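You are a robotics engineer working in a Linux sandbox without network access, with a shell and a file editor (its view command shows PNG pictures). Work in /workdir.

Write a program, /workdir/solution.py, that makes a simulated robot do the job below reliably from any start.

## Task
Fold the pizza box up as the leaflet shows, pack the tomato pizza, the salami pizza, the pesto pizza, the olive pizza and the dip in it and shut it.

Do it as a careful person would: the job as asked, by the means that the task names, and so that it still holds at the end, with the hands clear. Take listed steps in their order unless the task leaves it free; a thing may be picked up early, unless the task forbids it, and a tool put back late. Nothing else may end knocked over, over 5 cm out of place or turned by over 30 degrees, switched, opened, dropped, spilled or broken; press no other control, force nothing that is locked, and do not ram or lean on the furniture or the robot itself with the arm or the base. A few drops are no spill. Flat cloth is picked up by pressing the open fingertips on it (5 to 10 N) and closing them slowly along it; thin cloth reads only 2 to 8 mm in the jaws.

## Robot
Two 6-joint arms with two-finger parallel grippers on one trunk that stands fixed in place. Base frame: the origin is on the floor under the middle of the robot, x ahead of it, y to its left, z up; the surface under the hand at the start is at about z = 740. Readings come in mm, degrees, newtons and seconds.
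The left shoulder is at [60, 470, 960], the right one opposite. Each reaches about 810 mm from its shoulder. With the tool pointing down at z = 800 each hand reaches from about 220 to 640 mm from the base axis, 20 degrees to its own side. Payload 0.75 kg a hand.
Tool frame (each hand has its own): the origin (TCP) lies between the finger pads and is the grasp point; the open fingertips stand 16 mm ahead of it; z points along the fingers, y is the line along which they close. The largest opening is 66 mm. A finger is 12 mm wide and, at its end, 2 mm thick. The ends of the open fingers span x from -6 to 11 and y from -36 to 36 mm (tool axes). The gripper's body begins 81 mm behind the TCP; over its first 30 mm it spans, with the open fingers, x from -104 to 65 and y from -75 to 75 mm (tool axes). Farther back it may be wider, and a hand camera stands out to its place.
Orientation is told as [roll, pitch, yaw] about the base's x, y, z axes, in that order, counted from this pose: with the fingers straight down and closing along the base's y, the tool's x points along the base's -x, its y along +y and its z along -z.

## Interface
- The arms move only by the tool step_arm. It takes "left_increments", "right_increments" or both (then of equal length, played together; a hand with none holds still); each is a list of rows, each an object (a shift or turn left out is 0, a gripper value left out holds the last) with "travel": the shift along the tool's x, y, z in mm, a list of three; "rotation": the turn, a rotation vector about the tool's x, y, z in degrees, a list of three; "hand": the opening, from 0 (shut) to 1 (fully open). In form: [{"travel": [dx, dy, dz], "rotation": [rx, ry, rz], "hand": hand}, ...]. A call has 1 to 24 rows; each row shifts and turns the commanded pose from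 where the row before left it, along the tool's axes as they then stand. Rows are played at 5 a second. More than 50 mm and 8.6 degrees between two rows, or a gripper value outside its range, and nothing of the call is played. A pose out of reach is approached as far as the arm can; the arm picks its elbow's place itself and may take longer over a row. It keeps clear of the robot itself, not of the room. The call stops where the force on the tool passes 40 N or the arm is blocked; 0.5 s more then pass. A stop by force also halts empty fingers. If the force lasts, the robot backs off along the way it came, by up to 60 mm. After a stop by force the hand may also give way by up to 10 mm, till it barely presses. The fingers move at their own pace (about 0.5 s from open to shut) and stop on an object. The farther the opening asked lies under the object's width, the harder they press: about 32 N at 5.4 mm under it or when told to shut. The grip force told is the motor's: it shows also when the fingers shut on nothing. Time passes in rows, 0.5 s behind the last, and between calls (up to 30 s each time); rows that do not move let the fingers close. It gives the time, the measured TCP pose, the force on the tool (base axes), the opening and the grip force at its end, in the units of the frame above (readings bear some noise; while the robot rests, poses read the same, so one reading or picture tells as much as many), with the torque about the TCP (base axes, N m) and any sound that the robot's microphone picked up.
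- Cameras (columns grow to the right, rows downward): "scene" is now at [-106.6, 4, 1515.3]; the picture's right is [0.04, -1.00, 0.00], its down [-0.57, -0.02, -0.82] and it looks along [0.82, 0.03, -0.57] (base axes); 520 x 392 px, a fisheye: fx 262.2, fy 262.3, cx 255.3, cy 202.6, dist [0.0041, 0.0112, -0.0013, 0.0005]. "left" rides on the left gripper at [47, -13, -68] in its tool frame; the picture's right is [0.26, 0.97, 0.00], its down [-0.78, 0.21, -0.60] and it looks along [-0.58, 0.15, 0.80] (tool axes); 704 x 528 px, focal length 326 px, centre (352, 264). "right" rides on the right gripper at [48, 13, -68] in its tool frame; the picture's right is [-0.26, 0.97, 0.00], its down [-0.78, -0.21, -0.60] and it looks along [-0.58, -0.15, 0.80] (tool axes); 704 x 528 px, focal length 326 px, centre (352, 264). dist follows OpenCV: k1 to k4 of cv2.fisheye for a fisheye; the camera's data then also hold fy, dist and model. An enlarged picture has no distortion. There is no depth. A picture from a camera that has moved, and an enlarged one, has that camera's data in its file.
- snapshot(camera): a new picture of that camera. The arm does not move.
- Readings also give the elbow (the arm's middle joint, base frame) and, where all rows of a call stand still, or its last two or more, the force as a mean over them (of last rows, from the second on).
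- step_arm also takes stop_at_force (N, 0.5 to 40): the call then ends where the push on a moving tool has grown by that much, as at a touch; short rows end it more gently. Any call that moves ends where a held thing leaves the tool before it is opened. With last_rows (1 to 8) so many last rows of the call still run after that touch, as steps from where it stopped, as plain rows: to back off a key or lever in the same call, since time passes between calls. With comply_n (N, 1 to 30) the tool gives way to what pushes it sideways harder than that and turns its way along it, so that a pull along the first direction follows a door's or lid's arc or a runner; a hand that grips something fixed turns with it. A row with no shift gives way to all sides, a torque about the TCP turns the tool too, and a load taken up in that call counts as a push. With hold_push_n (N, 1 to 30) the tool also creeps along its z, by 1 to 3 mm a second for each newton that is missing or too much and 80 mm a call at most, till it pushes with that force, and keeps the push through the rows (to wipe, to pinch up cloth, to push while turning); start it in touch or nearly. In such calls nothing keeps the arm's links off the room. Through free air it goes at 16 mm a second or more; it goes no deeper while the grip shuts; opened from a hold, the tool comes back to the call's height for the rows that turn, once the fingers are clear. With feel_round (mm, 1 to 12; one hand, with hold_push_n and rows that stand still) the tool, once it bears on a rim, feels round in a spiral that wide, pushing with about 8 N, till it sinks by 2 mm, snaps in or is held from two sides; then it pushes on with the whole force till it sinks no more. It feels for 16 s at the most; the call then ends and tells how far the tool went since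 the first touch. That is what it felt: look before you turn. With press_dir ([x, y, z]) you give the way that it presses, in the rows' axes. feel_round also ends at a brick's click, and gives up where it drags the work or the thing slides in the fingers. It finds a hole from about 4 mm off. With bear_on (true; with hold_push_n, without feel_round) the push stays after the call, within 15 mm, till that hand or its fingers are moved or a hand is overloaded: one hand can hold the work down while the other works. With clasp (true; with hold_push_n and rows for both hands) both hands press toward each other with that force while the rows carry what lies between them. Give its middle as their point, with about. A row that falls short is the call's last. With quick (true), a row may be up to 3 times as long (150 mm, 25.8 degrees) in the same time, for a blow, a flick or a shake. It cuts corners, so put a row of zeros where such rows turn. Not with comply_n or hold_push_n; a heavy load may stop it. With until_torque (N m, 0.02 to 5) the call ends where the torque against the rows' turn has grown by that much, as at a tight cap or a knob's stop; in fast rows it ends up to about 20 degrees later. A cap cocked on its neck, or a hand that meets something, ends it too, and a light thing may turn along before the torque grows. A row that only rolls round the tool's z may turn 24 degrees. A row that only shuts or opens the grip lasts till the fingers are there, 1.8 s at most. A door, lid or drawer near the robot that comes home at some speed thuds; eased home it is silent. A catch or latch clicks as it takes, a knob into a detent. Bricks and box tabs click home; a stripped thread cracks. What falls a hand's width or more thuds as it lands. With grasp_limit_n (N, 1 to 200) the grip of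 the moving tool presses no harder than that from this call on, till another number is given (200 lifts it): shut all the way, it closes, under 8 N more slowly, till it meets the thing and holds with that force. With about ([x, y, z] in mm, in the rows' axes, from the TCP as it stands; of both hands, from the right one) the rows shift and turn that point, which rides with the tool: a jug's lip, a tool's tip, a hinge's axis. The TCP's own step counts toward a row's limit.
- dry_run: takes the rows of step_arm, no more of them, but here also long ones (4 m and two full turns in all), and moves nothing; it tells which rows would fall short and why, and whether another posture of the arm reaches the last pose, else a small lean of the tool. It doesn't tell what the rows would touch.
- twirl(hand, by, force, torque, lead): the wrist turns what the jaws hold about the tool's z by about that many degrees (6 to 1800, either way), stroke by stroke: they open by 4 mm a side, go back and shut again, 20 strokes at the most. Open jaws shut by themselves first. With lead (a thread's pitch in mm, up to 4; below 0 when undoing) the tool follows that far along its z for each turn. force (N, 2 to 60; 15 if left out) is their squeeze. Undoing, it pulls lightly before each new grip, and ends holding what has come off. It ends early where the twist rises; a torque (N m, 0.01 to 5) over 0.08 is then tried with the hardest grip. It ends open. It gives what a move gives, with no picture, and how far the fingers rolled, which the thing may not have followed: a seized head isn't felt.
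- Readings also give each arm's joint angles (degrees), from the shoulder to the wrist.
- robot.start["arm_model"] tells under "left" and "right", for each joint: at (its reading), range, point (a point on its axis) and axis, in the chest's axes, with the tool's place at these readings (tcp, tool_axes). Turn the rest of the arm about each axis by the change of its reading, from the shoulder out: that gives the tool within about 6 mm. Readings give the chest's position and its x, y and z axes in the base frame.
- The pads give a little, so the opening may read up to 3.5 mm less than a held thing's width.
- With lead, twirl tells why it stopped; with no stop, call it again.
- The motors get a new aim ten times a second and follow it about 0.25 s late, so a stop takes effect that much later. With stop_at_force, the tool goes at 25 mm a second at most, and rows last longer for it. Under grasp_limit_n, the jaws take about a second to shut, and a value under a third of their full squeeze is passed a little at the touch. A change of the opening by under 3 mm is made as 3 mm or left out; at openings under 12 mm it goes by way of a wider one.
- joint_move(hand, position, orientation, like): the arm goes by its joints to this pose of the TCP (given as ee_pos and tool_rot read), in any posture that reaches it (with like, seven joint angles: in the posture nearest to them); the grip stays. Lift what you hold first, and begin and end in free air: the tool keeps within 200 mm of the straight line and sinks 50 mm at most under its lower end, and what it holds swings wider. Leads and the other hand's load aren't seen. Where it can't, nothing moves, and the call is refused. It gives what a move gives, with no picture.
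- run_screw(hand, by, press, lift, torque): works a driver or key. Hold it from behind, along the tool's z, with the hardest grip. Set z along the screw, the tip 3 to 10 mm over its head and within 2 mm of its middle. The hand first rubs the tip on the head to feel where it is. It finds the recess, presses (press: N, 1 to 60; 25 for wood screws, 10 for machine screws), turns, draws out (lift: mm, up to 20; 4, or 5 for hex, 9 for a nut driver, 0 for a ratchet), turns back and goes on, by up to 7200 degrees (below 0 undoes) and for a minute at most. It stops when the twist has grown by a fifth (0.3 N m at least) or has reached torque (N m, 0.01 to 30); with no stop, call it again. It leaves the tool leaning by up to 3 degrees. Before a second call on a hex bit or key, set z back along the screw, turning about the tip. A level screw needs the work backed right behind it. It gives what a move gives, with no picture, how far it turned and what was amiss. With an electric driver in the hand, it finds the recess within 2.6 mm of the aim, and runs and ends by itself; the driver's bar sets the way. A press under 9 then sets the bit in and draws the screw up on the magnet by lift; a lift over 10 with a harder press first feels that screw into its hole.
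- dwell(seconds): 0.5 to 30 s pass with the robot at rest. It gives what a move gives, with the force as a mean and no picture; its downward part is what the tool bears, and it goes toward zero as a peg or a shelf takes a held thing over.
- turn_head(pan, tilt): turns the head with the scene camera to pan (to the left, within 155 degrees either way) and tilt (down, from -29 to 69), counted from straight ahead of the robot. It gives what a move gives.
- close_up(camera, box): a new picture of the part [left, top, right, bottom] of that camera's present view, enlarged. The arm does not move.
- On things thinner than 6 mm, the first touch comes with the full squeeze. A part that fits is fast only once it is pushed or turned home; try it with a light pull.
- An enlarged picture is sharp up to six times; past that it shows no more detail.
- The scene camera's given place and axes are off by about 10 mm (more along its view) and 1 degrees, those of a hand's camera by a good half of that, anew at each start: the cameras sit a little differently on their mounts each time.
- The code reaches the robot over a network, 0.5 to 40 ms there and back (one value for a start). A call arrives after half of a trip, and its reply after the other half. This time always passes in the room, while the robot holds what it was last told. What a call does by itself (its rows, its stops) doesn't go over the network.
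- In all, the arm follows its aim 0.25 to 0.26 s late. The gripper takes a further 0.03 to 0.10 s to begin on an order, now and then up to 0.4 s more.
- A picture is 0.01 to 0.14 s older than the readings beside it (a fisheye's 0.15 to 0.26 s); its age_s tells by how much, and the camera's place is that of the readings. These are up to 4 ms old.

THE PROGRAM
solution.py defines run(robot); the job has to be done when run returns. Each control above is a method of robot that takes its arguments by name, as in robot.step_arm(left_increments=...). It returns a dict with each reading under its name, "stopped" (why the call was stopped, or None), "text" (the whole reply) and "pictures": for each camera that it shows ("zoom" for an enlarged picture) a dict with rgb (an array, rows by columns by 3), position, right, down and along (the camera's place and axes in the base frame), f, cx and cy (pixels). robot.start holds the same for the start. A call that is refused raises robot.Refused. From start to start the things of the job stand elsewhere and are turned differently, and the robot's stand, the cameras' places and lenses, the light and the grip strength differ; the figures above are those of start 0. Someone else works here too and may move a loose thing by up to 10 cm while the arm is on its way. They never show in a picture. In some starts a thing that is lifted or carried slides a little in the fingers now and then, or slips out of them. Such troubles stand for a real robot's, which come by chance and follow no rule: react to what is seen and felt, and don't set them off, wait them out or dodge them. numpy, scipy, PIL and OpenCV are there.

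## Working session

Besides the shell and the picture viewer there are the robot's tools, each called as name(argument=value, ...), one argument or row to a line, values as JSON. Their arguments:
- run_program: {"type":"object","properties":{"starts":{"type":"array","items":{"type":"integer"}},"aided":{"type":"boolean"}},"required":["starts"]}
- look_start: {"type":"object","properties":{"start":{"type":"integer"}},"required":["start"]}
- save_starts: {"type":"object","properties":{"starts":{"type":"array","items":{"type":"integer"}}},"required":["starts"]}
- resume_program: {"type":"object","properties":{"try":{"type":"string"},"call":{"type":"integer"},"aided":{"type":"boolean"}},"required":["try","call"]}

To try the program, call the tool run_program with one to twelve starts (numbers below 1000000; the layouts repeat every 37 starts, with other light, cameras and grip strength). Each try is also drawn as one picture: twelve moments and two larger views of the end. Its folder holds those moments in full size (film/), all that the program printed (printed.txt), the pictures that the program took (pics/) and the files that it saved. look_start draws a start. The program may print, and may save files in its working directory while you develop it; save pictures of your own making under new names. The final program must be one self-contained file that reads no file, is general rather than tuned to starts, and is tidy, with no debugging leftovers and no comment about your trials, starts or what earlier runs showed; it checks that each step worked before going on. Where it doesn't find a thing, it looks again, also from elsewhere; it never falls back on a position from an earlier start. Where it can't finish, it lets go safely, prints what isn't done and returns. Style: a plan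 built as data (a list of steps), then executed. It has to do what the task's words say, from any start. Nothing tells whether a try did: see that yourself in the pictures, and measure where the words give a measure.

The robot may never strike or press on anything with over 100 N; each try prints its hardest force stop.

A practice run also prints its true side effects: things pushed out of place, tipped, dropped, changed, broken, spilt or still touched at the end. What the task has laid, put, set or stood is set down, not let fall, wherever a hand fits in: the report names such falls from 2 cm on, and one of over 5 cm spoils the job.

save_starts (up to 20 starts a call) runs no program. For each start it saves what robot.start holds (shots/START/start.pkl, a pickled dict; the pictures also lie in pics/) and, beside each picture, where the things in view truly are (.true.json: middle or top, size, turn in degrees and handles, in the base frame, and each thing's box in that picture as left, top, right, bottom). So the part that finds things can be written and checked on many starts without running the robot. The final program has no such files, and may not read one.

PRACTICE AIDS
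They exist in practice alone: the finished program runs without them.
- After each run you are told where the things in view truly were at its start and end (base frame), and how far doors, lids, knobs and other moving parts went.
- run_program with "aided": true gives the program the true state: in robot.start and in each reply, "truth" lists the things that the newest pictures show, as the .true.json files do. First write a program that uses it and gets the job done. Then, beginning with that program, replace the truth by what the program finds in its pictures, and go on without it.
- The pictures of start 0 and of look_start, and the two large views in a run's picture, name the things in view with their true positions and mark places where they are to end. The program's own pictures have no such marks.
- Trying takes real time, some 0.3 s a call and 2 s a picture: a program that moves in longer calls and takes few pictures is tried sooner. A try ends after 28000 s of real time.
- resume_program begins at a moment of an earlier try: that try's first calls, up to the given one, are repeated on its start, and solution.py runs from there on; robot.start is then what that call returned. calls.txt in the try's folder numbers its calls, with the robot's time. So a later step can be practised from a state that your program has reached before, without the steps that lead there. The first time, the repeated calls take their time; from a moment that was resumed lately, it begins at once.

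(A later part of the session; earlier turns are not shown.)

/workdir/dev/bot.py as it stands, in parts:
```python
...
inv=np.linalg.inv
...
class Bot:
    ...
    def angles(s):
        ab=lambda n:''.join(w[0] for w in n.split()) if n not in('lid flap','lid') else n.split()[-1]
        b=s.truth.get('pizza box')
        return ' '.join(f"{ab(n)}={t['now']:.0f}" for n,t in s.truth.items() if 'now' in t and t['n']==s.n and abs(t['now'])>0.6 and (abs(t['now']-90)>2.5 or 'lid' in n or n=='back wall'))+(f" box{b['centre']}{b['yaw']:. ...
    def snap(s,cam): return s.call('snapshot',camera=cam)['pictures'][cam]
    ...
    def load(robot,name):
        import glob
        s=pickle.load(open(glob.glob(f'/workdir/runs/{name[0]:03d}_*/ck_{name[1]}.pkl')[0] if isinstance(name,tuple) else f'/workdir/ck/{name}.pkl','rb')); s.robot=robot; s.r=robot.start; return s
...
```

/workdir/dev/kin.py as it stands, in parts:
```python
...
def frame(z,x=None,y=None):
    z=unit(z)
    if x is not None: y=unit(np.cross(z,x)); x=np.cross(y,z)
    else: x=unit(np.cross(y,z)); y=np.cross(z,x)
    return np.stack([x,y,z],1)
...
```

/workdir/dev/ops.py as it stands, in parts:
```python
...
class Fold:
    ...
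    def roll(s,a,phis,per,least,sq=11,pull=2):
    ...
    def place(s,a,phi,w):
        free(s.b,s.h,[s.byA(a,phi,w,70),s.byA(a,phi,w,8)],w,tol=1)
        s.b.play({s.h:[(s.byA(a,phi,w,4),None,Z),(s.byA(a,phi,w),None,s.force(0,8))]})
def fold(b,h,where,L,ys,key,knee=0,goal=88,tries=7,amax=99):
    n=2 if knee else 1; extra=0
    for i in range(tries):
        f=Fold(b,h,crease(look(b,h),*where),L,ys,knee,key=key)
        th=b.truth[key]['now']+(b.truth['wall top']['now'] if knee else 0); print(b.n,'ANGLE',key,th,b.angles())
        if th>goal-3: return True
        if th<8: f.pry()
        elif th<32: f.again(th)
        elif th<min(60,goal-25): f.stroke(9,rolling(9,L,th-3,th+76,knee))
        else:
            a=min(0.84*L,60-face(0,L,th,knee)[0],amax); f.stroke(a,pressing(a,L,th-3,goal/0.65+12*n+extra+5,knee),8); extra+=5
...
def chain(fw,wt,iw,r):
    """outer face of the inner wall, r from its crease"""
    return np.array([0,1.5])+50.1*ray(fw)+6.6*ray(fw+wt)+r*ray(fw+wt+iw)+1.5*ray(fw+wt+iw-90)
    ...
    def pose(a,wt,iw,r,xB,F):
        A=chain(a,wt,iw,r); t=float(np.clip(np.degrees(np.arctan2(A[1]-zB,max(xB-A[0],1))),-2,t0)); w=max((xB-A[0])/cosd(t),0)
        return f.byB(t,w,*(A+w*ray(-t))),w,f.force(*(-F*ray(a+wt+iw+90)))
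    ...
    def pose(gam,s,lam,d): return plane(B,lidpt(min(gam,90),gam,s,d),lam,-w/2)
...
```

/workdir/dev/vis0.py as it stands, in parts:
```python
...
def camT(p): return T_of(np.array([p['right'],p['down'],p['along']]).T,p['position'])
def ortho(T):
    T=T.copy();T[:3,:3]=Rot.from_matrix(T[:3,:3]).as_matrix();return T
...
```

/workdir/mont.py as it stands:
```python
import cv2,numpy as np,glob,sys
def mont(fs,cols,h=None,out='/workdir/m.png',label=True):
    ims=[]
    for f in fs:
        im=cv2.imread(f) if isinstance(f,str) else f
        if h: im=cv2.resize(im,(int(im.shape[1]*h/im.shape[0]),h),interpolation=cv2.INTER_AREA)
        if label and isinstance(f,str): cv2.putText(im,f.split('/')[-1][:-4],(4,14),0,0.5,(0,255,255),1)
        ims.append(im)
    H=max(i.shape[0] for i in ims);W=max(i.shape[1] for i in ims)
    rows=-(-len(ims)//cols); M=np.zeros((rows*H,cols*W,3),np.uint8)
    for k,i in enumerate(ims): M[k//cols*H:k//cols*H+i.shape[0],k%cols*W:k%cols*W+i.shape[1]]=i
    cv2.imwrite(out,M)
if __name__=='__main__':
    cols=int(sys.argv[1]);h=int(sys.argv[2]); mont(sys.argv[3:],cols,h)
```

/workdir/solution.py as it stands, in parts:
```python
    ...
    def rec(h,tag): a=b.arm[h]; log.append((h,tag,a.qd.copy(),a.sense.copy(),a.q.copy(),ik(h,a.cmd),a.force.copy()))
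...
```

```bash
cd /workdir; python3 - <<'E'
import pickle,sys,numpy as np
sys.path.insert(0,'dev')
from bot import *
import vis0
for s in range(20):
    d=pickle.load(open(f'shots/{s}/start.pkl','rb')); P=d['pictures']
    m=inv(pose(d,'left'))@vis0.ortho(vis0.camT(P['left']))
    print(s,[(k,p['rgb'].shape[:2],p['f'],p['cx'],p['cy']) for k,p in P.items() if k!='right'],P['scene'].get('model'),m[:3,3],m[:3,2].round(2),d['chest position'],P['scene']['position'])
E
python3 mont.py 6 260 $(ls runs/069_start{2,10}/pics/*{left,right}.png | awk 'NR%2==0' | head -24)
```

```text
0 [('scene', (392, 520), 262.2, 255.3, 202.6), ('left', (528, 704), 325.9, 352.0, 264.0)] fisheye [ 47.3 -12.3 -68.7] [-0.6  0.1  0.8] [0.0, -0.0, 960.0] [-106.6    4.  1515.3]
1 [('scene', (392, 520), 262.2, 255.3, 202.6), ('left', (528, 704), 325.9, 352.0, 264.0)] fisheye [ 47.8 -12.7 -68.7] [-0.6  0.1  0.8] [-0.0, 0.1, 960.0] [-124.   -24.2 1490.3]
2 [('scene', (392, 520), 262.2, 255.3, 202.6), ('left', (528, 704), 325.9, 352.0, 264.0)] fisheye [ 47.4 -12.3 -68.5] [-0.6  0.1  0.8] [0.0, -0.0, 960.1] [-123.2  -16.9 1488.9]
3 [('scene', (392, 520), 262.2, 255.3, 202.6), ('left', (528, 704), 325.9, 352.0, 264.0)] fisheye [ 47.4 -12.6 -68.6] [-0.6  0.1  0.8] [0.2, 0.1, 959.9] [-122.7    2.7 1487.6]
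4 [('scene', (392, 520), 262.2, 255.3, 202.6), ('left', (528, 704), 325.9, 352.0, 264.0)] fisheye [ 48.  -12.6 -68.8] [-0.6  0.1  0.8] [0.1, 0.1, 960.0] [-146.9   20.5 1460.6]
5 [('scene', (392, 520), 262.2, 255.3, 202.6), ('left', (528, 704), 325.9, 352.0, 264.0)] fisheye [ 47.9 -12.4 -68.3] [-0.6  0.1  0.8] [-0.1, 0.2, 960.0] [-151.    25.1 1466.1]
6 [('scene', (392, 520), 262.2, 255.3, 202.6), ('left', (528, 704), 325.9, 352.0, 264.0)] fisheye [ 47.4 -12.5 -68.8] [-0.6  0.1  0.8] [0.1, 0.0, 960.0] [-118.5  -22.2 1497.2]
7 [('scene', (392, 520), 262.2, 255.3, 202.6), ('left', (528, 704), 325.9, 352.0, 264.0)] fisheye [ 47.5 -12.2 -68.5] [-0.6  0.1  0.8] [-0.1, 0.0, 960.0] [-132.3   15.5 1478.6]
8 [('scene', (392, 520), 262.2, 255.3, 202.6), ('left', (528, 704), 325.9, 352.0, 264.0)] fisheye [ 47.4 -12.7 -68.6] [-0.6  0.1  0.8] [0.1, -0.0, 959.9] [-149.3   24.5 1467. ]
9 [('scene', (392, 520), 262.2, 255.3, 202.6), ('left', (528, 704), 325.9, 352.0, 264.0)] fisheye [ 47.8 -12.9 -68.7] [-0.6  0.1  0.8] [0.0, -0.2, 960.0] [-155.4  -33.3 1466.1]
10 [('scene', (392, 520), 262.2, 255.3, 202.6), ('left', (528, 704), 325.9, 352.0, 264.0)] fisheye [ 47.6 -12.5 -68.8] [-0.6  0.1  0.8] [-0.1, 0.1, 960.0] [-149.5  -21.3 1466.1]
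11 [('scene', (392, 520), 262.2, 255.3, 202.6), ('left', (528, 704), 325.9, 352.0, 264.0)] fisheye [ 48.3 -13.1 -67.7] [-0.6  0.1  0.8] [0.1, -0.1, 959.9] [-151.6   26.3 1466.1]
12 [('scene', (392, 520), 262.2, 255.3, 202.6), ('left', (528, 704), 325.9, 352.0, 264.0)] fisheye [ 47.8 -12.6 -68.3] [-0.6  0.1  0.8] [-0.0, -0.1, 959.9] [-131.5   23.8 1481.5]
13 [('scene', (392, 520), 262.2, 255.3, 202.6), ('left', (528, 704), 325.9, 352.0, 264.0)] fisheye [ 47.7 -12.8 -68.4] [-0.6  0.1  0.8] [0.2, -0.1, 960.0] [-130.3  -37.4 1488.8]
14 [('scene', (392, 520), 262.2, 255.3, 202.6), ('left', (528, 704), 325.9, 352.0, 264.0)] fisheye [ 47.6 -12.6 -68.6] [-0.6  0.1  0.8] [0.1, 0.1, 959.9] [-136.1    7.6 1473.8]
15 [('scene', (392, 520), 262.2, 255.3, 202.6), ('left', (528, 704), 325.9, 352.0, 264.0)] fisheye [ 47.4 -12.4 -68.7] [-0.6  0.1  0.8] [0.1, 0.2, 960.2] [-123.5   42.4 1501.2]
16 [('scene', (392, 520), 262.2, 255.3, 202.6), ('left', (528, 704), 325.9, 352.0, 264.0)] fisheye [ 47.9 -12.5 -68.4] [-0.6  0.1  0.8] [-0.2, 0.0, 960.1] [-140.9   30.7 1475.3]
17 [('scene', (392, 520), 262.2, 255.3, 202.6), ('left', (528, 704), 325.9, 352.0, 264.0)] fisheye [ 47.8 -12.5 -68.6] [-0.6  0.1  0.8] [-0.1, 0.0, 960.1] [-146.1  -21.  1468.3]
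18 [('scene', (392, 520), 262.2, 255.3, 202.6), ('left', (528, 704), 325.9, 352.0, 264.0)] fisheye [ 47.3 -12.8 -68.3] [-0.6  0.1  0.8] [-0.2, 0.1, 960.0] [-119.7   -1.4 1491.4]
19 [('scene', (392, 520), 262.2, 255.3, 202.6), ('left', (528, 704), 325.9, 352.0, 264.0)] fisheye [ 47.6 -12.5 -68.8] [-0.6  0.1  0.8] [0.1, 0.1, 959.9] [-133.9   -3.8 1475.6]
```

View /workdir/m.png

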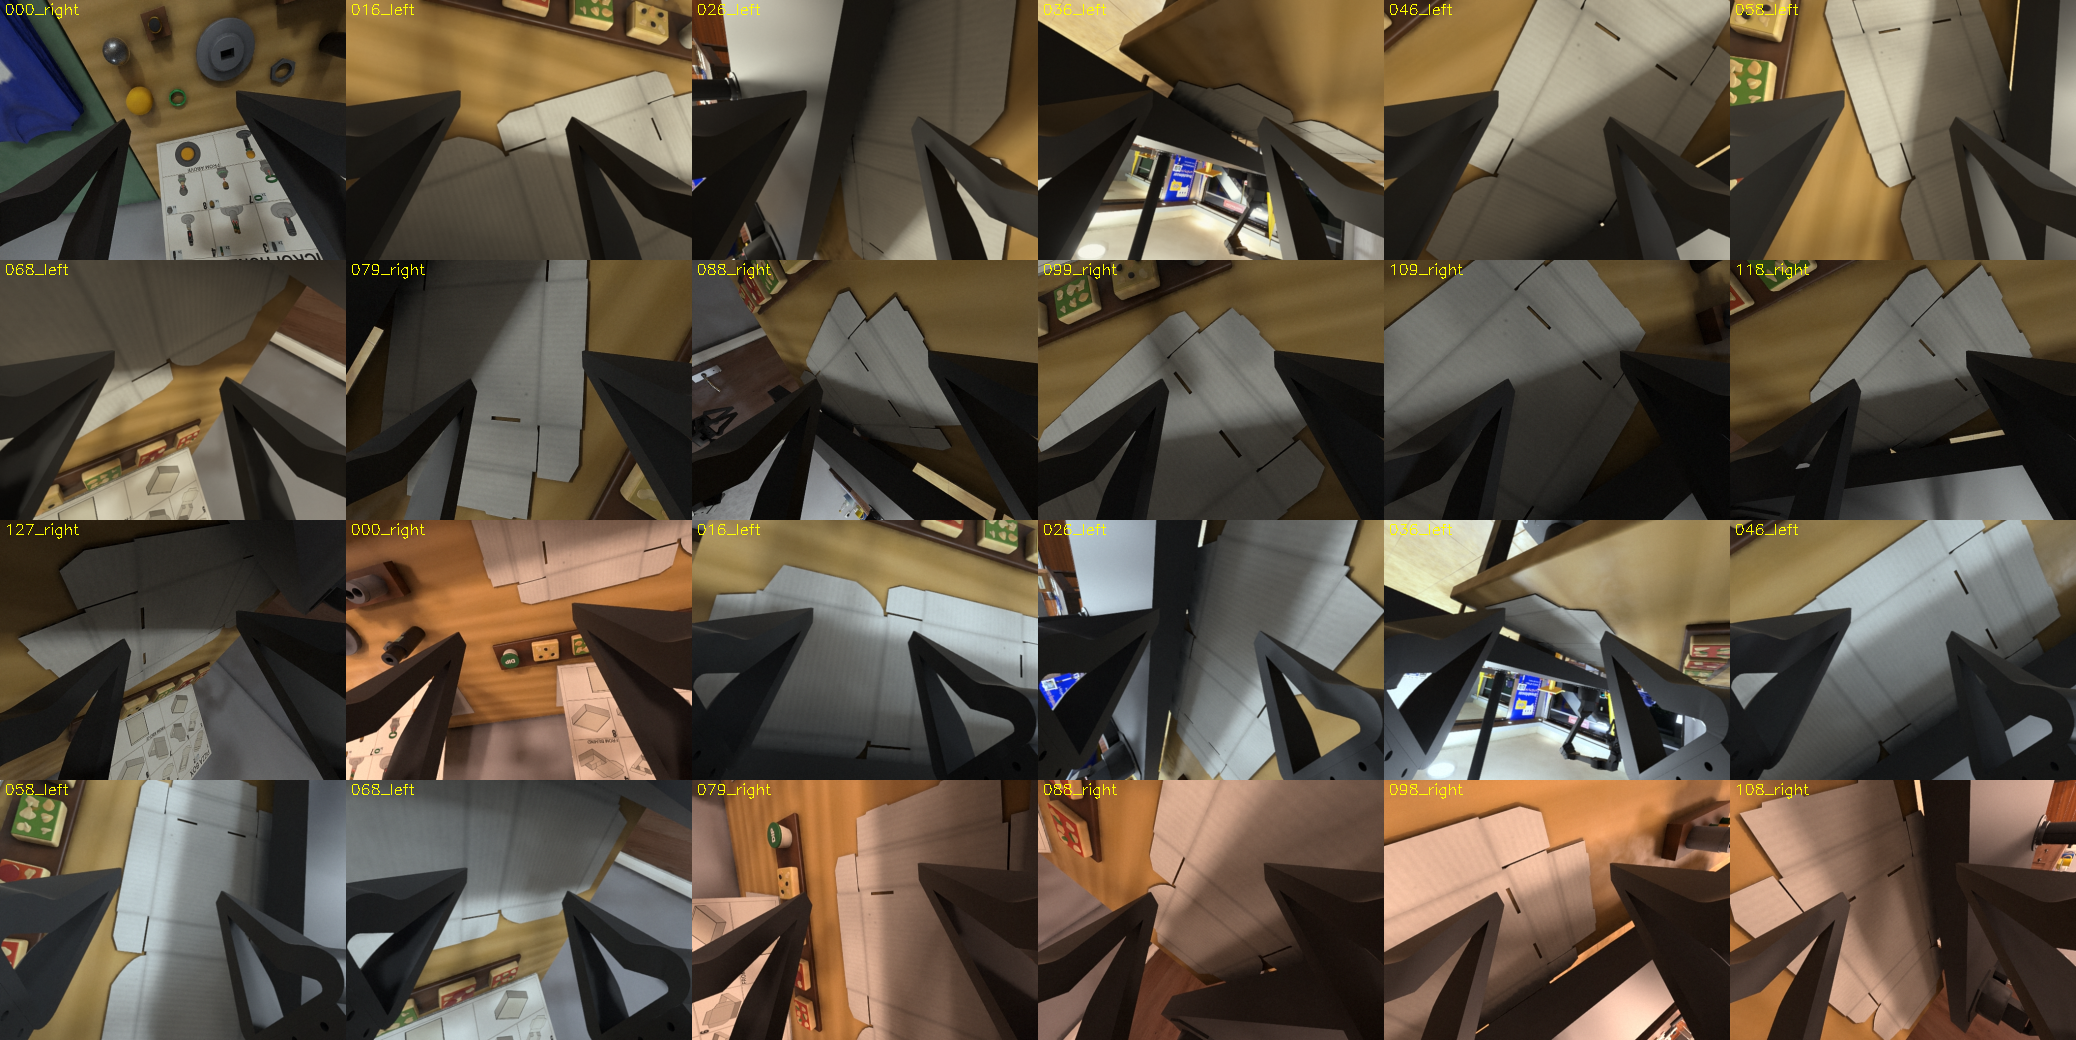

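```bash
mkdir -p /workdir/src; cd /workdir/src; cat > a_geometry.py <<'E'
"""Folds a pizza box as its leaflet shows, packs four pizzas and a dip in it and shuts it.

Lengths are in mm, angles in degrees and forces in N. Poses are 4 x 4 matrices in the base frame.
The box frame has its origin on the table under the middle of the box's floor; v runs from the
front wall to the lid, u across (away from the robot), z up.
"""
import cv2
import numpy as np
from scipy.optimize import least_squares
from scipy.spatial.transform import Rotation

inv = np.linalg.inv
norm = np.linalg.norm
TABLE = 740.0
EX, EY, EZ = np.eye(3)
ZERO = np.zeros(3)


# ---------------------------------------------------------------------------- geometry

def sind(a):
    return np.sin(np.radians(a))


def cosd(a):
    return np.cos(np.radians(a))


def atand(y, x):
    return np.degrees(np.arctan2(y, x))


def unit(v):
    return np.asarray(v, float) / max(norm(v), 1e-9)


def ray(a):
    return np.array([cosd(a), sind(a)])


def span(a, b, step):
    """Values from a to b, both included, less than step apart."""
    return np.linspace(a, b, int(abs(b - a) / step) + 2)


def rx(a):
    c, s = cosd(a), sind(a)
    return np.array([[1, 0, 0], [0, c, -s], [0, s, c]])


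def ry(a):
    c, s = cosd(a), sind(a)
    return np.array([[c, 0, s], [0, 1, 0], [-s, 0, c]])


def rz(a):
    c, s = cosd(a), sind(a)
    return np.array([[c, -s, 0], [s, c, 0], [0, 0, 1]])


def rotation(vector):
    return cv2.Rodrigues(np.radians(np.asarray(vector, float)))[0]


def rotation_vector(R):
    return Rotation.from_matrix(R).as_rotvec(degrees=True)


def pose(R, p):
    T = np.eye(4)
    T[:3, :3], T[:3, 3] = R, p
    return T


def shift(*p):
    return pose(np.eye(3), p)


def up(T, dz):
    return shift(0, 0, dz) @ T


def back(T, d):
    """The tool drawn back along its own axis."""
    return T @ shift(0, 0, -d)


def twist(x):
    return pose(rotation(x[:3]), x[3:6])


def about(point, axis, angle):
    R = rotation(unit(axis) * angle)
    return pose(R, point - R @ np.asarray(point, float))


def on_table(x, y, yaw):
    return pose(rz(yaw), [x, y, TABLE])


def yaw_of(T):
    return atand(T[1, 0], T[0, 0])


def apply(T, points):
    return np.asarray(points, float) @ T[:3, :3].T + T[:3, 3]


def axes(z, y):
    """The rotation with this z axis whose y axis is nearest to y."""
    x = unit(np.cross(y, z))
    return np.column_stack([x, np.cross(unit(z), x), unit(z)])


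def between(A, B, t):
    return pose(A[:3, :3] @ rotation(t * rotation_vector(A[:3, :3].T @ B[:3, :3])), A[:3, 3] + t * (B[:3, 3] - A[:3, 3]))


def steps_between(A, B, mm, degrees):
    return int(max(norm(B[:3, 3] - A[:3, 3]) / mm, norm(rotation_vector(A[:3, :3].T @ B[:3, :3])) / degrees)) + 1


# ---------------------------------------------------------------------------- the arms

SIDE = {'left': -1, 'right': 1}
DOWN = np.diag([-1.0, 1.0, -1.0])
TIP = np.array([2.5, 0.0, 16.5])
LIMITS = np.array([[-175, 175], [-104, 70], [2, 178], [-175, 175], [-105, 126], [-175, 175]])


class Trouble(Exception):
    """Something did not go as planned; the step is taken up again from what the cameras then show."""


def tool_at(R, point, tip=TIP):
    """The tool pose with these axes that has the tool point `tip` at `point`."""
    return pose(R, point - R @ np.asarray(tip, float))


def shoulder(hand):
    return np.array([60.0, -470.0 * SIDE[hand], 960.0])


def chain(hand, q):
    """The tool's pose, and a point on and the direction of each joint's axis."""
    s, root = SIDE[hand], shoulder(hand)
    A = rz(s * q[0])
    B = A @ ry(q[1])
    C = B @ ry(q[2])
    D = C @ rz(s * q[3])
    E = D @ ry(q[4])
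    F = E @ rz(s * q[5])
    elbow = root + B @ [60, 0, 300]
    wrist = elbow + 300 * C[:, 2]
    return (pose(F, wrist + 200 * F[:, 2]), np.array([root, root, elbow, wrist, wrist, wrist]),
            np.array([s * EZ, A[:, 1], A[:, 1], s * C[:, 2], D[:, 1], s * E[:, 2]]))


def forward(hand, q):
    return chain(hand, q)[0]


def inverse(hand, T, near=None):
    """The joint angles for a tool pose, with the wrist bent the usual way or as in `near`; None if out of reach."""
    s, upper = SIDE[hand], np.hypot(60, 300)
    w = T[:3, 3] - 200 * T[:3, 2] - shoulder(hand)
    c = (w @ w - upper ** 2 - 300 ** 2) / (600 * upper)
    if abs(c) > 1:
        return None
    bend, crank, heading = np.degrees(np.arccos(c)), atand(60, 300), atand(w[1], w[0])
    lift = atand(np.hypot(w[0], w[1]), w[2]) - atand(300 * sind(bend), upper + 300 * c)
    M = (rz(heading) @ ry(lift + bend)).T @ T[:3, :3]
    options = [np.array([s * heading, lift - crank, bend + crank, s * atand(g * M[1, 2], g * M[0, 2]),
                         g * np.degrees(np.arccos(np.clip(M[2, 2], -1, 1))), s * atand(g * M[2, 1], -g * M[2, 0])])
               for g in (1, -1)]
    return options[0] if near is None else min(options, key=lambda q: abs(q - near).sum())


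def margin(hand, poses):
    """How many degrees the arm keeps from its limits and its singular postures along these poses."""
    qs = [inverse(hand, T) for T in poses]
    if any(q is None for q in qs):
        return -99.0
    qs = np.array(qs)
    if len(qs) > 1 and abs(np.diff(qs, axis=0)).max() > 90:
        return -50.0
    return min((qs - LIMITS[:, 0]).min(), (LIMITS[:, 1] - qs).min(), qs[:, 2].min() - 25, qs[:, 4].min() - 8)
E
cat > c_vision.py <<'E'
from a_geometry import *


# ---------------------------------------------------------------------------- the blank

def mirrored(points):
    return [(-u, v) for u, v in points]


def both_halves(points):
    return points + mirrored(points[::-1])


def blank_panels():
    """name: (the panel it hangs on, a point of the crease, the crease's axis, outline, cut edges), all lying flat."""
    def middle(parent, v, edge, free_end=False):
        cuts = [both_halves(edge)] if free_end else [edge, mirrored(edge)]
        return parent, (0, v, 1.5), np.sign(v) * EX, both_halves(edge), cuts

    slot = [(31, -86.5), (65, -86.5), (65, -82.5), (31, -82.5), (31, -86.5)]
    panels = {
        'floor': (None, ZERO, EZ, both_halves([(86.5, -91.7), (86.5, 91.5)]), []),
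        'front wall': middle('floor', -91.7, [(88, -91.7), (88, -141.8)]),
        'wall top': middle('front wall', -141.8, [(84.5, -141.8), (84.5, -148.4)]),
        'inner wall': middle('wall top', -148.4, [(84.5, -148.4), (82, -196.4), (66, -196.4), (64, -199.9), (32, -199.9), (30, -196.4)], True),
        'back wall': middle('floor', 91.5, [(86, 91.5), (86, 141.5)]),
        'lid': ('back wall', (0, 141.5, 1.5), EX, both_halves([(82.1, 141.5), (82.1, 314.8)]), []),
        'flap': middle('lid', 314.8, [(77, 314.8), (65, 356.3)], True),
    }
    side = [(86.5, -88.3), (136.5, -88.3), (136.5, 88.3), (86.5, 88.3)]
    front_ear = [(89.6, -88.3), (89.6, -148), (124, -148), (134.4, -129), (134.4, -88.3)]
    back_ear = [(89.6, 88.3), (89.6, 146), (124, 146), (134.4, 127), (134.4, 88.3)]
    wing = [(82.1, 150), (98, 158), (108, 169), (117, 183), (123.8, 195), (123.8, 292.5), (82.1, 308.5)]
    for name, s, put in (('far', 1, list), ('near', -1, mirrored)):
        panels[name + ' side'] = ('floor', (s * 86.5, 0, 1.5), -s * EY, put(side), [put(side[1:3])])
        panels[name + ' front ear'] = (name + ' side', (0, -88.3, 1.5), -EX, put(front_ear), [put(front_ear)])
        panels[name + ' back ear'] = (name + ' side', (0, 88.3, 1.5), EX, put(back_ear), [put(back_ear)])
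        panels[name + ' wing'] = ('lid', (s * 82.1, 0, 1.5), -s * EY, put(wing), [put(wing)])
    return panels


PANELS = blank_panels()


def cut_edge_samples(step=4.0):
    """Points along the cut edges, their outward normals and the panel of each."""
    points, normals, owners = [], [], []
    for name, (_, _, _, outline, cuts) in PANELS.items():
        for cut in np.array(cuts, float):
            for a, b in zip(cut, cut[1:]):
                d = unit(b - a)
                n = np.array([d[1], -d[0]])
                n *= np.sign(n @ (a - np.mean(outline, axis=0)))
                for t in np.linspace(3, norm(b - a) - 3, int(norm(b - a) / step)) if norm(b - a) > 9 else []:
                    points.append([*(a + t * d), 1.5])
                    normals.append([*n, 0])
                    owners.append(name)
    return np.array(points), np.array(normals), np.array(owners)


def half_planes(outline):
    hull = cv2.convexHull(np.float32(outline))[:, 0].astype(float)
    d = np.roll(hull, -1, axis=0) - hull
    n = np.column_stack([d[:, 1], -d[:, 0]]) / norm(d, axis=1)[:, None]
    return n, (n * hull).sum(1)


def lineage(name):
    return [name] + lineage(PANELS[name][0]) if name else []


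EDGE_POINTS, EDGE_NORMALS, EDGE_OWNERS = cut_edge_samples()
OWNED = {name: EDGE_OWNERS == name for name in PANELS}
CARRIED = {name: np.array([name in lineage(owner) for owner in EDGE_OWNERS]) for name in PANELS}
BOUNDS = {name: half_planes(panel[3]) for name, panel in PANELS.items()}


class Box:
    """Where the box lies and how far each crease is folded."""

    def __init__(self, frame, angles=None):
        self.frame = frame
        self.angles = dict(angles or dict.fromkeys(PANELS, 0.0))

    def folded(self, changes):
        return Box(self.frame, {**self.angles, **changes})

    def panels(self):
        """For each panel, the map from the flat blank to where it now is."""
        frames = {None: self.frame}
        for name, (parent, point, axis, _, _) in PANELS.items():
            frames[name] = frames[parent] @ about(point, axis, self.angles[name])
        del frames[None]
        return frames

    def edges_seen_from(self, eye):
        """The rims of the faces turned to the eye: points, outward normals, directions, and which are not hidden."""
        frames = self.panels()
        points, normals, faces = (np.zeros_like(EDGE_POINTS) for _ in range(3))
        for name, T in frames.items():
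            own = OWNED[name]
            points[own], normals[own], faces[own] = apply(T, EDGE_POINTS[own]), EDGE_NORMALS[own] @ T[:3, :3].T, T[:3, 2]
        facing = ((eye - points) * faces).sum(1) / norm(eye - points, axis=1)
        points += 1.5 * np.sign(facing)[:, None] * faces
        seen = abs(facing) > 0.12
        for name, T in frames.items():
            e, p = apply(inv(T), eye) - 1.5 * EZ, apply(inv(T), points) - 1.5 * EZ
            behind = (p[:, 2] * e[2] < 0) & ~OWNED[name]
            hit = e[:2] + (p[behind, :2] - e[:2]) * (e[2] / (e[2] - p[behind, 2]))[:, None]
            seen[behind] &= (hit @ BOUNDS[name][0].T - BOUNDS[name][1]).max(1) > 2.5
        return points, normals, np.cross(faces, normals), seen


# ---------------------------------------------------------------------------- pictures

def stated_camera(picture):
    R = np.column_stack([picture['right'], picture['down'], picture['along']])
    return pose(Rotation.from_matrix(R).as_matrix(), picture['position'])


def sample(image, xy):
    """The image at pixel positions of any shape; nan outside."""
    flat = np.float32(xy).reshape(-1, xy.shape[-2], 2) - 0.5
    values = cv2.remap(image, flat, None, cv2.INTER_LINEAR, borderValue=[np.nan] * 4)
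    return values.reshape(xy.shape[:-1] + image.shape[2:])


class View:
    """A picture and the camera's pose. Card is told from wood and from its own brown cut edges by being bluer."""

    def __init__(self, picture, camera):
        self.camera, self.f, self.centre = camera, picture['f'], np.array([picture['cx'], picture['cy']])
        self.rgb = cv2.GaussianBlur(np.float32(picture['rgb']), (0, 0), 0.7)
        self.fields = {}

    def project(self, points):
        """Pixel positions and depths."""
        q = apply(inv(self.camera), points)
        return self.centre + self.f * q[..., :2] / np.maximum(q[..., 2:], 1), q[..., 2]

    def rims(self, box):
        """The card's edges that should show: which, their places, pixels, outward pixel normals and pixels per mm."""
        points, normals, along, seen = box.edges_seen_from(self.camera[:3, 3])
        xy, depth = self.project(points)
        seen &= (depth > 25) & (xy > 4).all(1) & (xy < np.array(self.rgb.shape[1::-1]) - 4).all(1)
        points, xy = points[seen], xy[seen]
        t = self.project(points + along[seen])[0] - xy
        n = np.column_stack([-t[:, 1], t[:, 0]]) / (norm(t, axis=1)[:, None] + 1e-9)
        n *= np.sign((n * (self.project(points + normals[seen])[0] - xy)).sum(1))[:, None]
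        return np.flatnonzero(seen), points, xy, n, self.f / depth[seen]

    def edge_field(self, blur):
        """A blurred vector field that points from card to wood across each such edge."""
        blur = 2.0 ** np.round(np.log2(np.clip(blur, 1, 16)))
        if not self.fields:
            blue = np.log(self.rgb[..., 2] + 8)
            dimming, warming = (np.dstack(np.gradient(m)[::-1]) for m in (-blue, np.log(self.rgb[..., 0] + 8) - blue))
            strength = np.sqrt(np.maximum((dimming * warming).sum(2), 0))
            self.fields[0] = dimming * (np.clip(strength - 0.02, 0, 0.1) / (norm(dimming, axis=2) + 1e-6))[..., None]
        if blur not in self.fields:
            self.fields[blur] = cv2.GaussianBlur(self.fields[0], (0, 0), blur) * blur
        return self.fields[blur]

    def find_edges(self, xy, n, radius):
        """How far along each normal the card ends (nan where no such edge is within the radius), and where wood shows in its place."""
        reach = int(2 * radius.max()) + 1
        s = np.arange(-reach - 8, reach + 9) / 2
        line = sample(self.rgb, xy[:, None] + n[:, None] * s[:, None]) + 8
        blue, warmth = line[..., 2], np.log(line[..., 0] / line[..., 2])
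        card = np.nanpercentile(np.append(warmth[:, :reach + 4], 0), 20)
        k = np.arange(8, len(s) - 8)
        inside = (warmth[:, k - 4] + warmth[:, k - 7]) / 2
        slope = np.nan_to_num((blue[:, k - 1] - blue[:, k + 1]) / blue[:, k - 4])
        good = ((inside < card + 0.42) & (np.fmax(warmth[:, k + 3], warmth[:, k + 7]) > inside + 0.1)
                & (blue[:, k + 3] < 0.8 * blue[:, k - 4]) & (abs(s[k]) <= radius[:, None]))
        good[:, 1:-1] &= (slope[:, 1:-1] >= slope[:, 2:]) & (slope[:, 1:-1] >= slope[:, :-2])
        good[:, [0, -1]] = False
        score = good * np.minimum(slope, 0.2) * (1 - 0.5 * abs(s[k]) / radius[:, None])
        best, row = score.argmax(1), np.arange(len(xy))
        a, b, c = (slope[row, np.clip(best + i, 0, len(k) - 1)] for i in (-1, 0, 1))
        offset = s[k][best] + 0.25 * (a - c) / np.minimum(a - 2 * b + c, -1e-6)
        return np.where(score[row, best] > 0.03, offset, np.nan), warmth[:, reach + 2] > card + 0.55


def agreement(view, box, blur_mm, moves=None, among=None):
    """How well the box's edges lie on card edges; with `moves`, once for the box under each of those maps."""
    index, points, xy, n, scale = view.rims(box)
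    keep = np.ones(len(index), bool) if among is None else among[index]
    if keep.sum() < 2:
        return 0.0
    if moves is not None:
        keep[1::2] = False
        xy = view.project(np.einsum('kij,nj->kni', moves[:, :3, :3], points[keep]) + moves[:, None, :3, 3])[0]
    else:
        xy = xy[keep]
    field = view.edge_field(blur_mm * np.median(scale[keep]))
    return np.nan_to_num((sample(field, xy) * n[keep]).sum(-1)).sum(-1)


def search_place(views, box, reach, turn, step, among=None):
    """The box slid on the table by up to `reach` and turned by up to `turn` to where it fits best."""
    grid = np.arange(-reach, reach + 0.1, step)
    moves = np.tile(np.eye(4), (len(grid) ** 2, 1, 1))
    moves[:, :2, 3] = np.stack(np.meshgrid(grid, grid), -1).reshape(-1, 2)
    found = []
    for yaw in span(-turn, turn, step / 3):
        turned = Box(box.frame @ about([0, 70, 0], EZ, yaw), box.angles)
        score = sum(agreement(view, turned, 0.7 * step, moves, among) for view in views) + np.zeros(len(moves))
        found.append((score.max(), moves[score.argmax()] @ turned.frame))
    return Box(max(found, key=lambda f: f[0])[1], box.angles)


def search_angle(views, box, name, low, high):
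    """The box with one crease at the angle that fits best."""
    options = [box.folded({name: a}) for a in span(low, high, 2 if CARRIED[name].sum() < 150 else 1)]
    return max(options, key=lambda option: sum(agreement(view, option, 1.5, among=CARRIED[name]) for view in views))


class Fit:
    """Draws a box onto the edges in the views. `loose` gives the doubt in its turns and shifts and `creases` in its angles."""

    def __init__(self, views, box, loose, creases=None, radii=(8, 5, 3, 2, 1.5, 1.5)):
        creases = creases or {}
        prior = 1 / np.array([*loose, *creases.values()]) ** 2
        total = np.zeros(len(prior))
        self.box = box
        for radius in radii:
            J, r = self.measure(views, list(creases), radius)
            step = np.zeros(len(prior))
            for scale in (radius, radius / 2, radius / 4, radius / 4):
                w = 1 / (1 + ((r - J @ step) / scale) ** 2) / (4 * scale) ** 2
                self.information = J.T @ (J * w[:, None])
                step = np.linalg.solve(self.information + np.diag(prior), J.T @ (w * r) - prior * total)
            total += step
            self.box = Box(self.box.frame @ twist(step), self.box.angles)
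            for name, turn in zip(creases, step[6:]):
                self.box.angles[name] += turn
        doubt = np.sqrt(np.diag(inv(self.information + np.diag(prior))))
        self.doubt, self.crease_doubt = doubt[:6], dict(zip(creases, doubt[6:]))
        close = abs(r - J @ step) < 0.9
        self.matched = np.bincount(self.index[close], minlength=len(EDGE_POINTS))
        self.rms = np.sqrt(np.mean(np.append((r - J @ step)[close], 0.5) ** 2))

    def measure(self, views, creases, radius):
        """How far the edges found lie from the model's, in mm, and how that changes with the box's pose and angles."""
        B, frames = self.box.frame, self.box.panels()
        rows, gaps, found = [np.zeros((0, 6 + len(creases)))], [[]], [np.zeros(0, int)]
        self.missing = np.zeros(len(EDGE_POINTS))
        for view in views:
            index, points, xy, n, scale = view.rims(self.box)
            if not len(index):
                continue
            offset, wood = view.find_edges(xy, n, np.clip(radius * scale, 1.8, 45))
            ok = np.isfinite(offset)
            self.missing[index[wood & ~ok]] += 1
            index, points, xy, n, scale = index[ok], points[ok], xy[ok], n[ok], scale[ok]
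            across = np.column_stack([n, -((xy - view.centre) * n).sum(1) / view.f]) @ view.camera[:3, :3].T
            columns = [np.radians(np.cross(points - B[:3, 3], across) @ B[:3, :3]), across @ B[:3, :3]]
            for name in creases:
                point, axis = apply(frames[name], PANELS[name][1]), frames[name][:3, :3] @ PANELS[name][2]
                columns.append(np.radians(np.cross(points - point, across) @ axis) * CARRIED[name][index])
            rows.append(np.column_stack(columns))
            gaps.append(offset[ok] / scale)
            found.append(index)
        self.index = np.concatenate(found)
        return np.vstack(rows), np.concatenate(gaps)

    def sound(self, least):
        """Enough edges were found, and hardly any is missing where bare table shows."""
        return self.matched.sum() >= least and self.missing.sum() < 0.15 * self.matched.sum()
E
cd /workdir; cat > vt.py <<'E'
import sys,pickle,time,json;sys.path.insert(0,'src')
from c_vision import *
from mont import mont
np.set_printoptions(precision=2,suppress=True,linewidth=200)
def draw(view,box,gain=None):
    im=view.rgb[...,::-1]; im=np.uint8(np.clip(im*(gain or 200/np.percentile(im,90)),0,255)).copy()
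    index,points,xy,n,scale=view.rims(box)
    if len(index):
        off,wood=view.find_edges(xy,n,np.clip(1.5*scale,1.8,45))
        for p,o,w in zip(xy,off,wood): cv2.circle(im,(int(p[0]),int(p[1])),1,(0,255,0) if np.isfinite(o) else (0,0,255) if w else (255,100,0),-1)
    return im
E
cat > t4.py <<'E'
from vt import *
ims=[]
for s in (2,9,10,11):
    d=pickle.load(open(f'runs/069_start{s}/data.pkl','rb')); t=d['truth']['pizza box']
    p=d['pics'][1][2]; v=View(p,stated_camera(p)); t0=time.time()
    b=search_place([v],Box(on_table(325,-50,0)),160,40,10); f=Fit([v],b,[.01,.01,10,20,20,.01],radii=(15,10,6,4)); f2=Fit([v],f.box,[2,2,10,20,20,20])
    print(s,t['centre'],t['yaw'],b.frame[:3,3],yaw_of(b.frame),f.box.frame[:3,3],yaw_of(f.box.frame),f2.matched.sum(),f2.missing.sum(),f2.rms,f2.doubt,time.time()-t0)
    ims.append(draw(v,f2.box))
mont(ims,4)
E
python3 t4.py
```

```text
2 [271.0, 4.0, 741.0] 1.0 [256.95  30.03 740.  ] 1.6000000000000012 [260.32  30.36 740.  ] 0.8201470057106174 192 0.0 0.28346223432065143 [0.48 0.62 0.32 1.04 0.91 1.94] 1.1928596496582031
9 [320.0, -123.0, 741.0] 12.0 [ 338.6  -128.67  740.  ] 11.200000000000003 [ 345.17 -132.38  740.  ] 12.770199496368713 167 0.0 0.30544673404177003 [0.56 0.72 0.42 1.01 0.98 1.79] 1.1859626770019531
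10 [301.0, -15.0, 741.0] 29.0 [280.42 -10.38 740.  ] 30.400000000000006 [276.71 -11.02 740.  ] 30.31135450331435 227 0.0 0.27036959530780474 [0.32 0.27 0.21 0.46 0.59 0.79] 1.1348965167999268
11 [289.0, 62.0, 741.0] -27.0 [313.    47.74 740.  ] -27.2 [320.46  49.21 740.  ] -26.2577930469802 258 0.0 0.31263753652168635 [0.16 0.19 0.12 0.61 0.42 1.03] 1.1824817657470703
```

View /workdir/m.png

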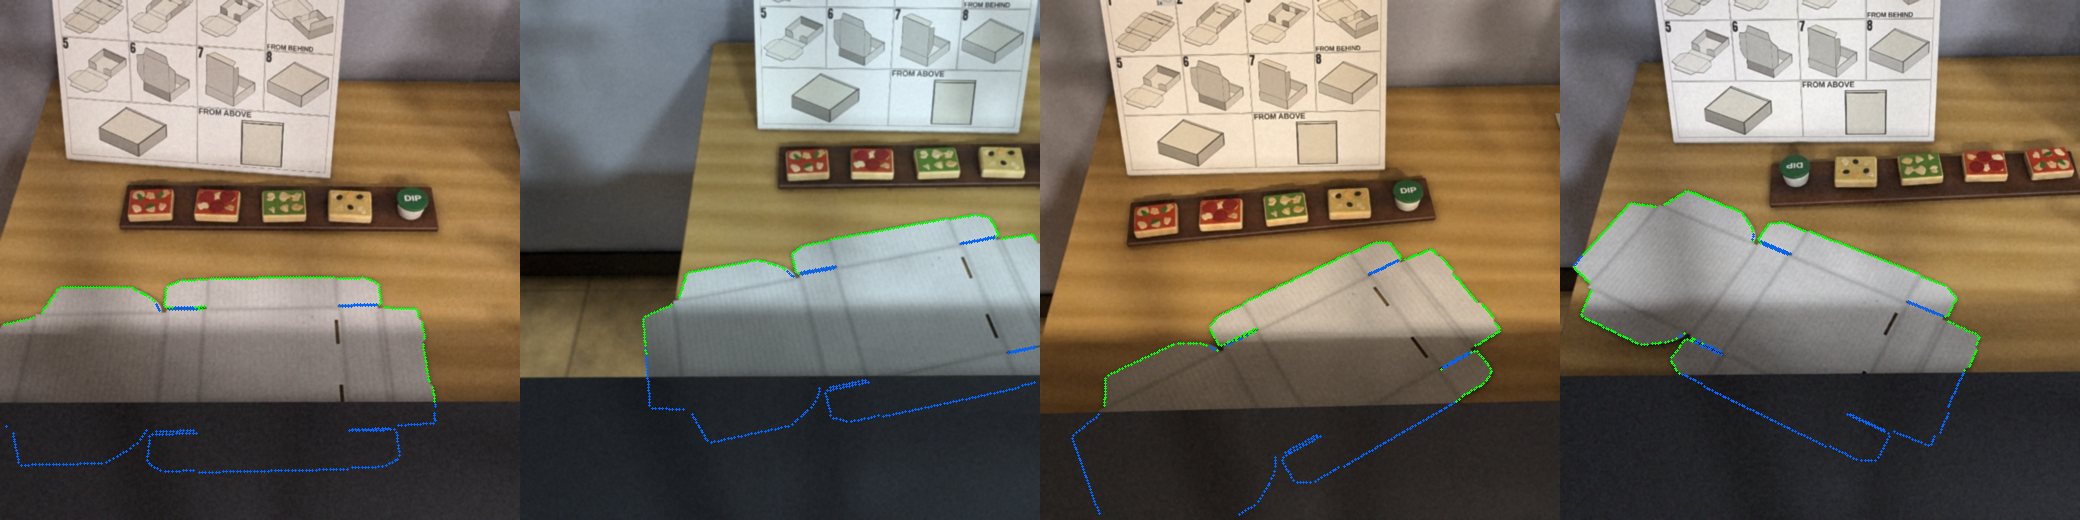

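```bash
cd /workdir; cat > t5.py <<'E'
from vt import *
def tool_read(r,h): return pose(Rotation.from_euler('xyz',r[h+'_tool_rot'],degrees=True).as_matrix()@DOWN,r[h+'_ee_pos'])
ALL={}
for s in (2,9,10,11):
    d=pickle.load(open(f'runs/069_start{s}/data.pkl','rb')); t=d['truth']['pizza box']
    p=d['pics'][1][2]; v=View(p,stated_camera(p)); t0=time.time()
    b=Fit([v],search_place([v],Box(on_table(325,-50,0)),160,40,10),[.01,.01,10,20,20,.01],radii=(15,10,6,4)).box
    ims=[];rec=[]
    for h,r,p in d['pics']:
        if h not in SIDE: continue
        v=View(p,stated_camera(p)); b1=search_place([v],b,72,10,8); f=Fit([v],b1,[3,3,5,30,30,12],radii=(20,14,10,7,5,3,2,1.5,1.5))
        print(s,h,f.matched.sum(),f.missing.sum(),round(f.rms,2),f.sound(60),f.doubt,rotation_vector(b.frame[:3,:3].T@f.box.frame[:3,:3]),f.box.frame[:3,3]-b.frame[:3,3])
        ims.append(draw(v,f.box)); rec.append((h,r,p,f))
    print(time.time()-t0); ALL[s]=(b,rec,t,d['pics'][1][2])
    mont(ims,6,260,out=f'm{s}.png')
pickle.dump(ALL,open('all5.pkl','wb'))
E
python3 t5.py | cut -c1-150 | awk '{ if ($6=="False" || NR%25==0 || NR<26) print }'
```

```text
2 left 200 0.0 0.3 True [0.19 0.23 0.19 0.45 0.47 0.72] [-0.5   0.37  0.75] [ 17.44 -27.74  -7.72]
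2 left 183 0.0 0.32 True [0.22 0.53 0.15 0.63 0.48 0.93] [-0.01  1.14  1.34] [ 17.58 -20.16 -10.55]
2 left 169 0.0 0.3 True [0.19 0.37 0.13 0.28 0.66 0.68] [-0.22  0.05  1.36] [ 16.86 -24.71 -11.99]
2 left 163 0.0 0.36 True [0.1  0.23 0.07 0.2  0.32 0.36] [-0.39  0.64  1.99] [ 10.36 -32.86  -2.35]
2 left 186 0.0 0.33 True [0.08 0.19 0.1  0.33 0.51 0.31] [-0.76  0.51  2.21] [ 26.79 -36.25   3.49]
2 left 153 0.0 0.33 True [0.08 0.15 0.16 0.96 1.06 0.54] [-0.61  0.88  1.44] [ 12.11 -36.54   6.23]
2 left 64 0.0 0.4 True [0.19 0.53 0.66 4.35 5.97 2.4 ] [-0.95  0.99  6.61] [-12.26 -61.31  -3.05]
2 left 140 0.0 0.27 True [0.2  0.29 0.12 0.29 0.67 0.38] [0.53 0.76 1.33] [ 10.76 -24.36 -12.3 ]
2 left 120 0.0 0.24 True [0.71 0.35 0.12 0.46 0.37 2.34] [-0.15  0.89  1.79] [ 17.59 -30.58  -6.66]
2 left 153 0.0 0.32 True [0.35 0.35 0.07 0.25 0.5  0.86] [0.63 0.84 1.62] [ 12.53 -30.42  -9.54]
2 left 166 0.0 0.34 True [0.15 0.24 0.12 0.47 0.98 0.78] [0.82 0.17 1.45] [ 13.05 -19.31 -11.38]
2 left 126 0.0 0.23 True [0.41 0.31 0.53 2.97 0.76 2.41] [ 0.21 -0.27  0.68] [ 15.8  -18.18  -8.92]
2 right 169 0.0 0.24 True [0.4  0.44 0.43 0.9  1.6  1.32] [ 0.63  0.36 -0.7 ] [ 10.68 -29.48   0.83]
2 right 190 0.0 0.28 True [0.17 0.41 0.12 0.32 0.49 0.72] [ 0.29 -1.43 -1.33] [ 18.75 -28.23   7.59]
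2 right 175 0.0 0.32 True [0.46 0.56 0.2  0.52 0.24 1.13] [ 0.82 -0.77 -0.65] [ 17.67 -23.15   7.82]
2 right 159 0.0 0.33 True [0.11 0.21 0.16 0.57 0.69 0.55] [ 0.13  0.67 -1.36] [ 11.01 -31.24   3.39]
2 right 108 0.0 0.35 True [0.65 0.8  0.51 1.63 0.68 1.51] [ 0.5  -1.39 -1.68] [ 19.14 -26.06   7.12]
2 right 146 3.0 0.24 True [0.27 0.43 0.27 0.34 0.7  1.16] [-1.08 -1.23 -1.57] [ 18.4  -25.26   0.03]
2 right 217 0.0 0.3 True [0.13 0.2  0.07 0.15 0.43 0.38] [-1.16  0.09 -1.9 ] [ 13.99 -26.12   2.54]
2 right 278 0.0 0.34 True [0.06 0.15 0.05 0.15 0.21 0.31] [-2.56  0.8  -0.72] [ 12.79 -36.06  -4.14]
2 right 210 0.0 0.29 True [0.1  0.2  0.15 0.42 0.42 0.57] [ 0.3   1.89 -0.45] [  4.73 -27.62   1.28]
2 right 182 0.0 0.29 True [0.41 0.32 0.11 0.16 0.65 0.43] [-1.71  1.19 -0.77] [  6.6  -30.39   3.4 ]
2 right 166 1.0 0.31 True [0.07 0.27 0.12 0.43 0.46 0.64] [-0.32  1.76 -0.29] [  7.46 -23.87   4.67]
2 right 327 0.0 0.3 True [0.05 0.11 0.05 0.18 0.41 0.3 ] [-0.45  2.2  -0.32] [  8.33 -24.71   4.89]
4.674820899963379
9 left 50 1.0 0.41 False [0.14 0.61 0.19 0.8  3.17 1.53] [ 1.42 -0.18 -3.28] [-30.53 -41.83   7.17]
9 left 108 18.0 0.25 False [0.19 0.27 0.4  2.35 0.97 1.44] [-2.34  0.8   0.34] [-50.47  -5.71   5.25]
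9 right 55 0.0 0.25 False [1.16 0.7  0.59 1.06 4.97 0.72] [-2.88  3.33  3.32] [-23.59  -4.79   7.53]
9 right 61 14.0 0.4 False [0.53 0.98 1.   2.79 3.25 3.64] [-0.81 -0.06  3.8 ] [-70.96 -26.61   5.93]
4.974066257476807
10 left 54 10.0 0.45 False [0.46 1.43 0.51 2.51 3.35 4.5 ] [ 0.92  0.92 -6.68] [ 15.13 -55.59  -1.24]
4.9612815380096436
11 left 118 29.0 0.36 False [0.1  0.4  0.22 1.38 0.93 0.35] [ 0.11 -0.33 -1.51] [-25.39  49.01  -7.44]
11 left 43 31.0 0.45 False [0.23 0.46 0.41 1.07 4.14 1.19] [-0.12  1.25  8.67] [ 78.56 -75.21   6.23]
11 right 83 13.0 0.37 False [0.79 1.2  1.42 3.22 3.73 4.24] [ 0.07 -1.31 -3.75] [-49.74  80.77  -5.33]
4.88980770111084
```

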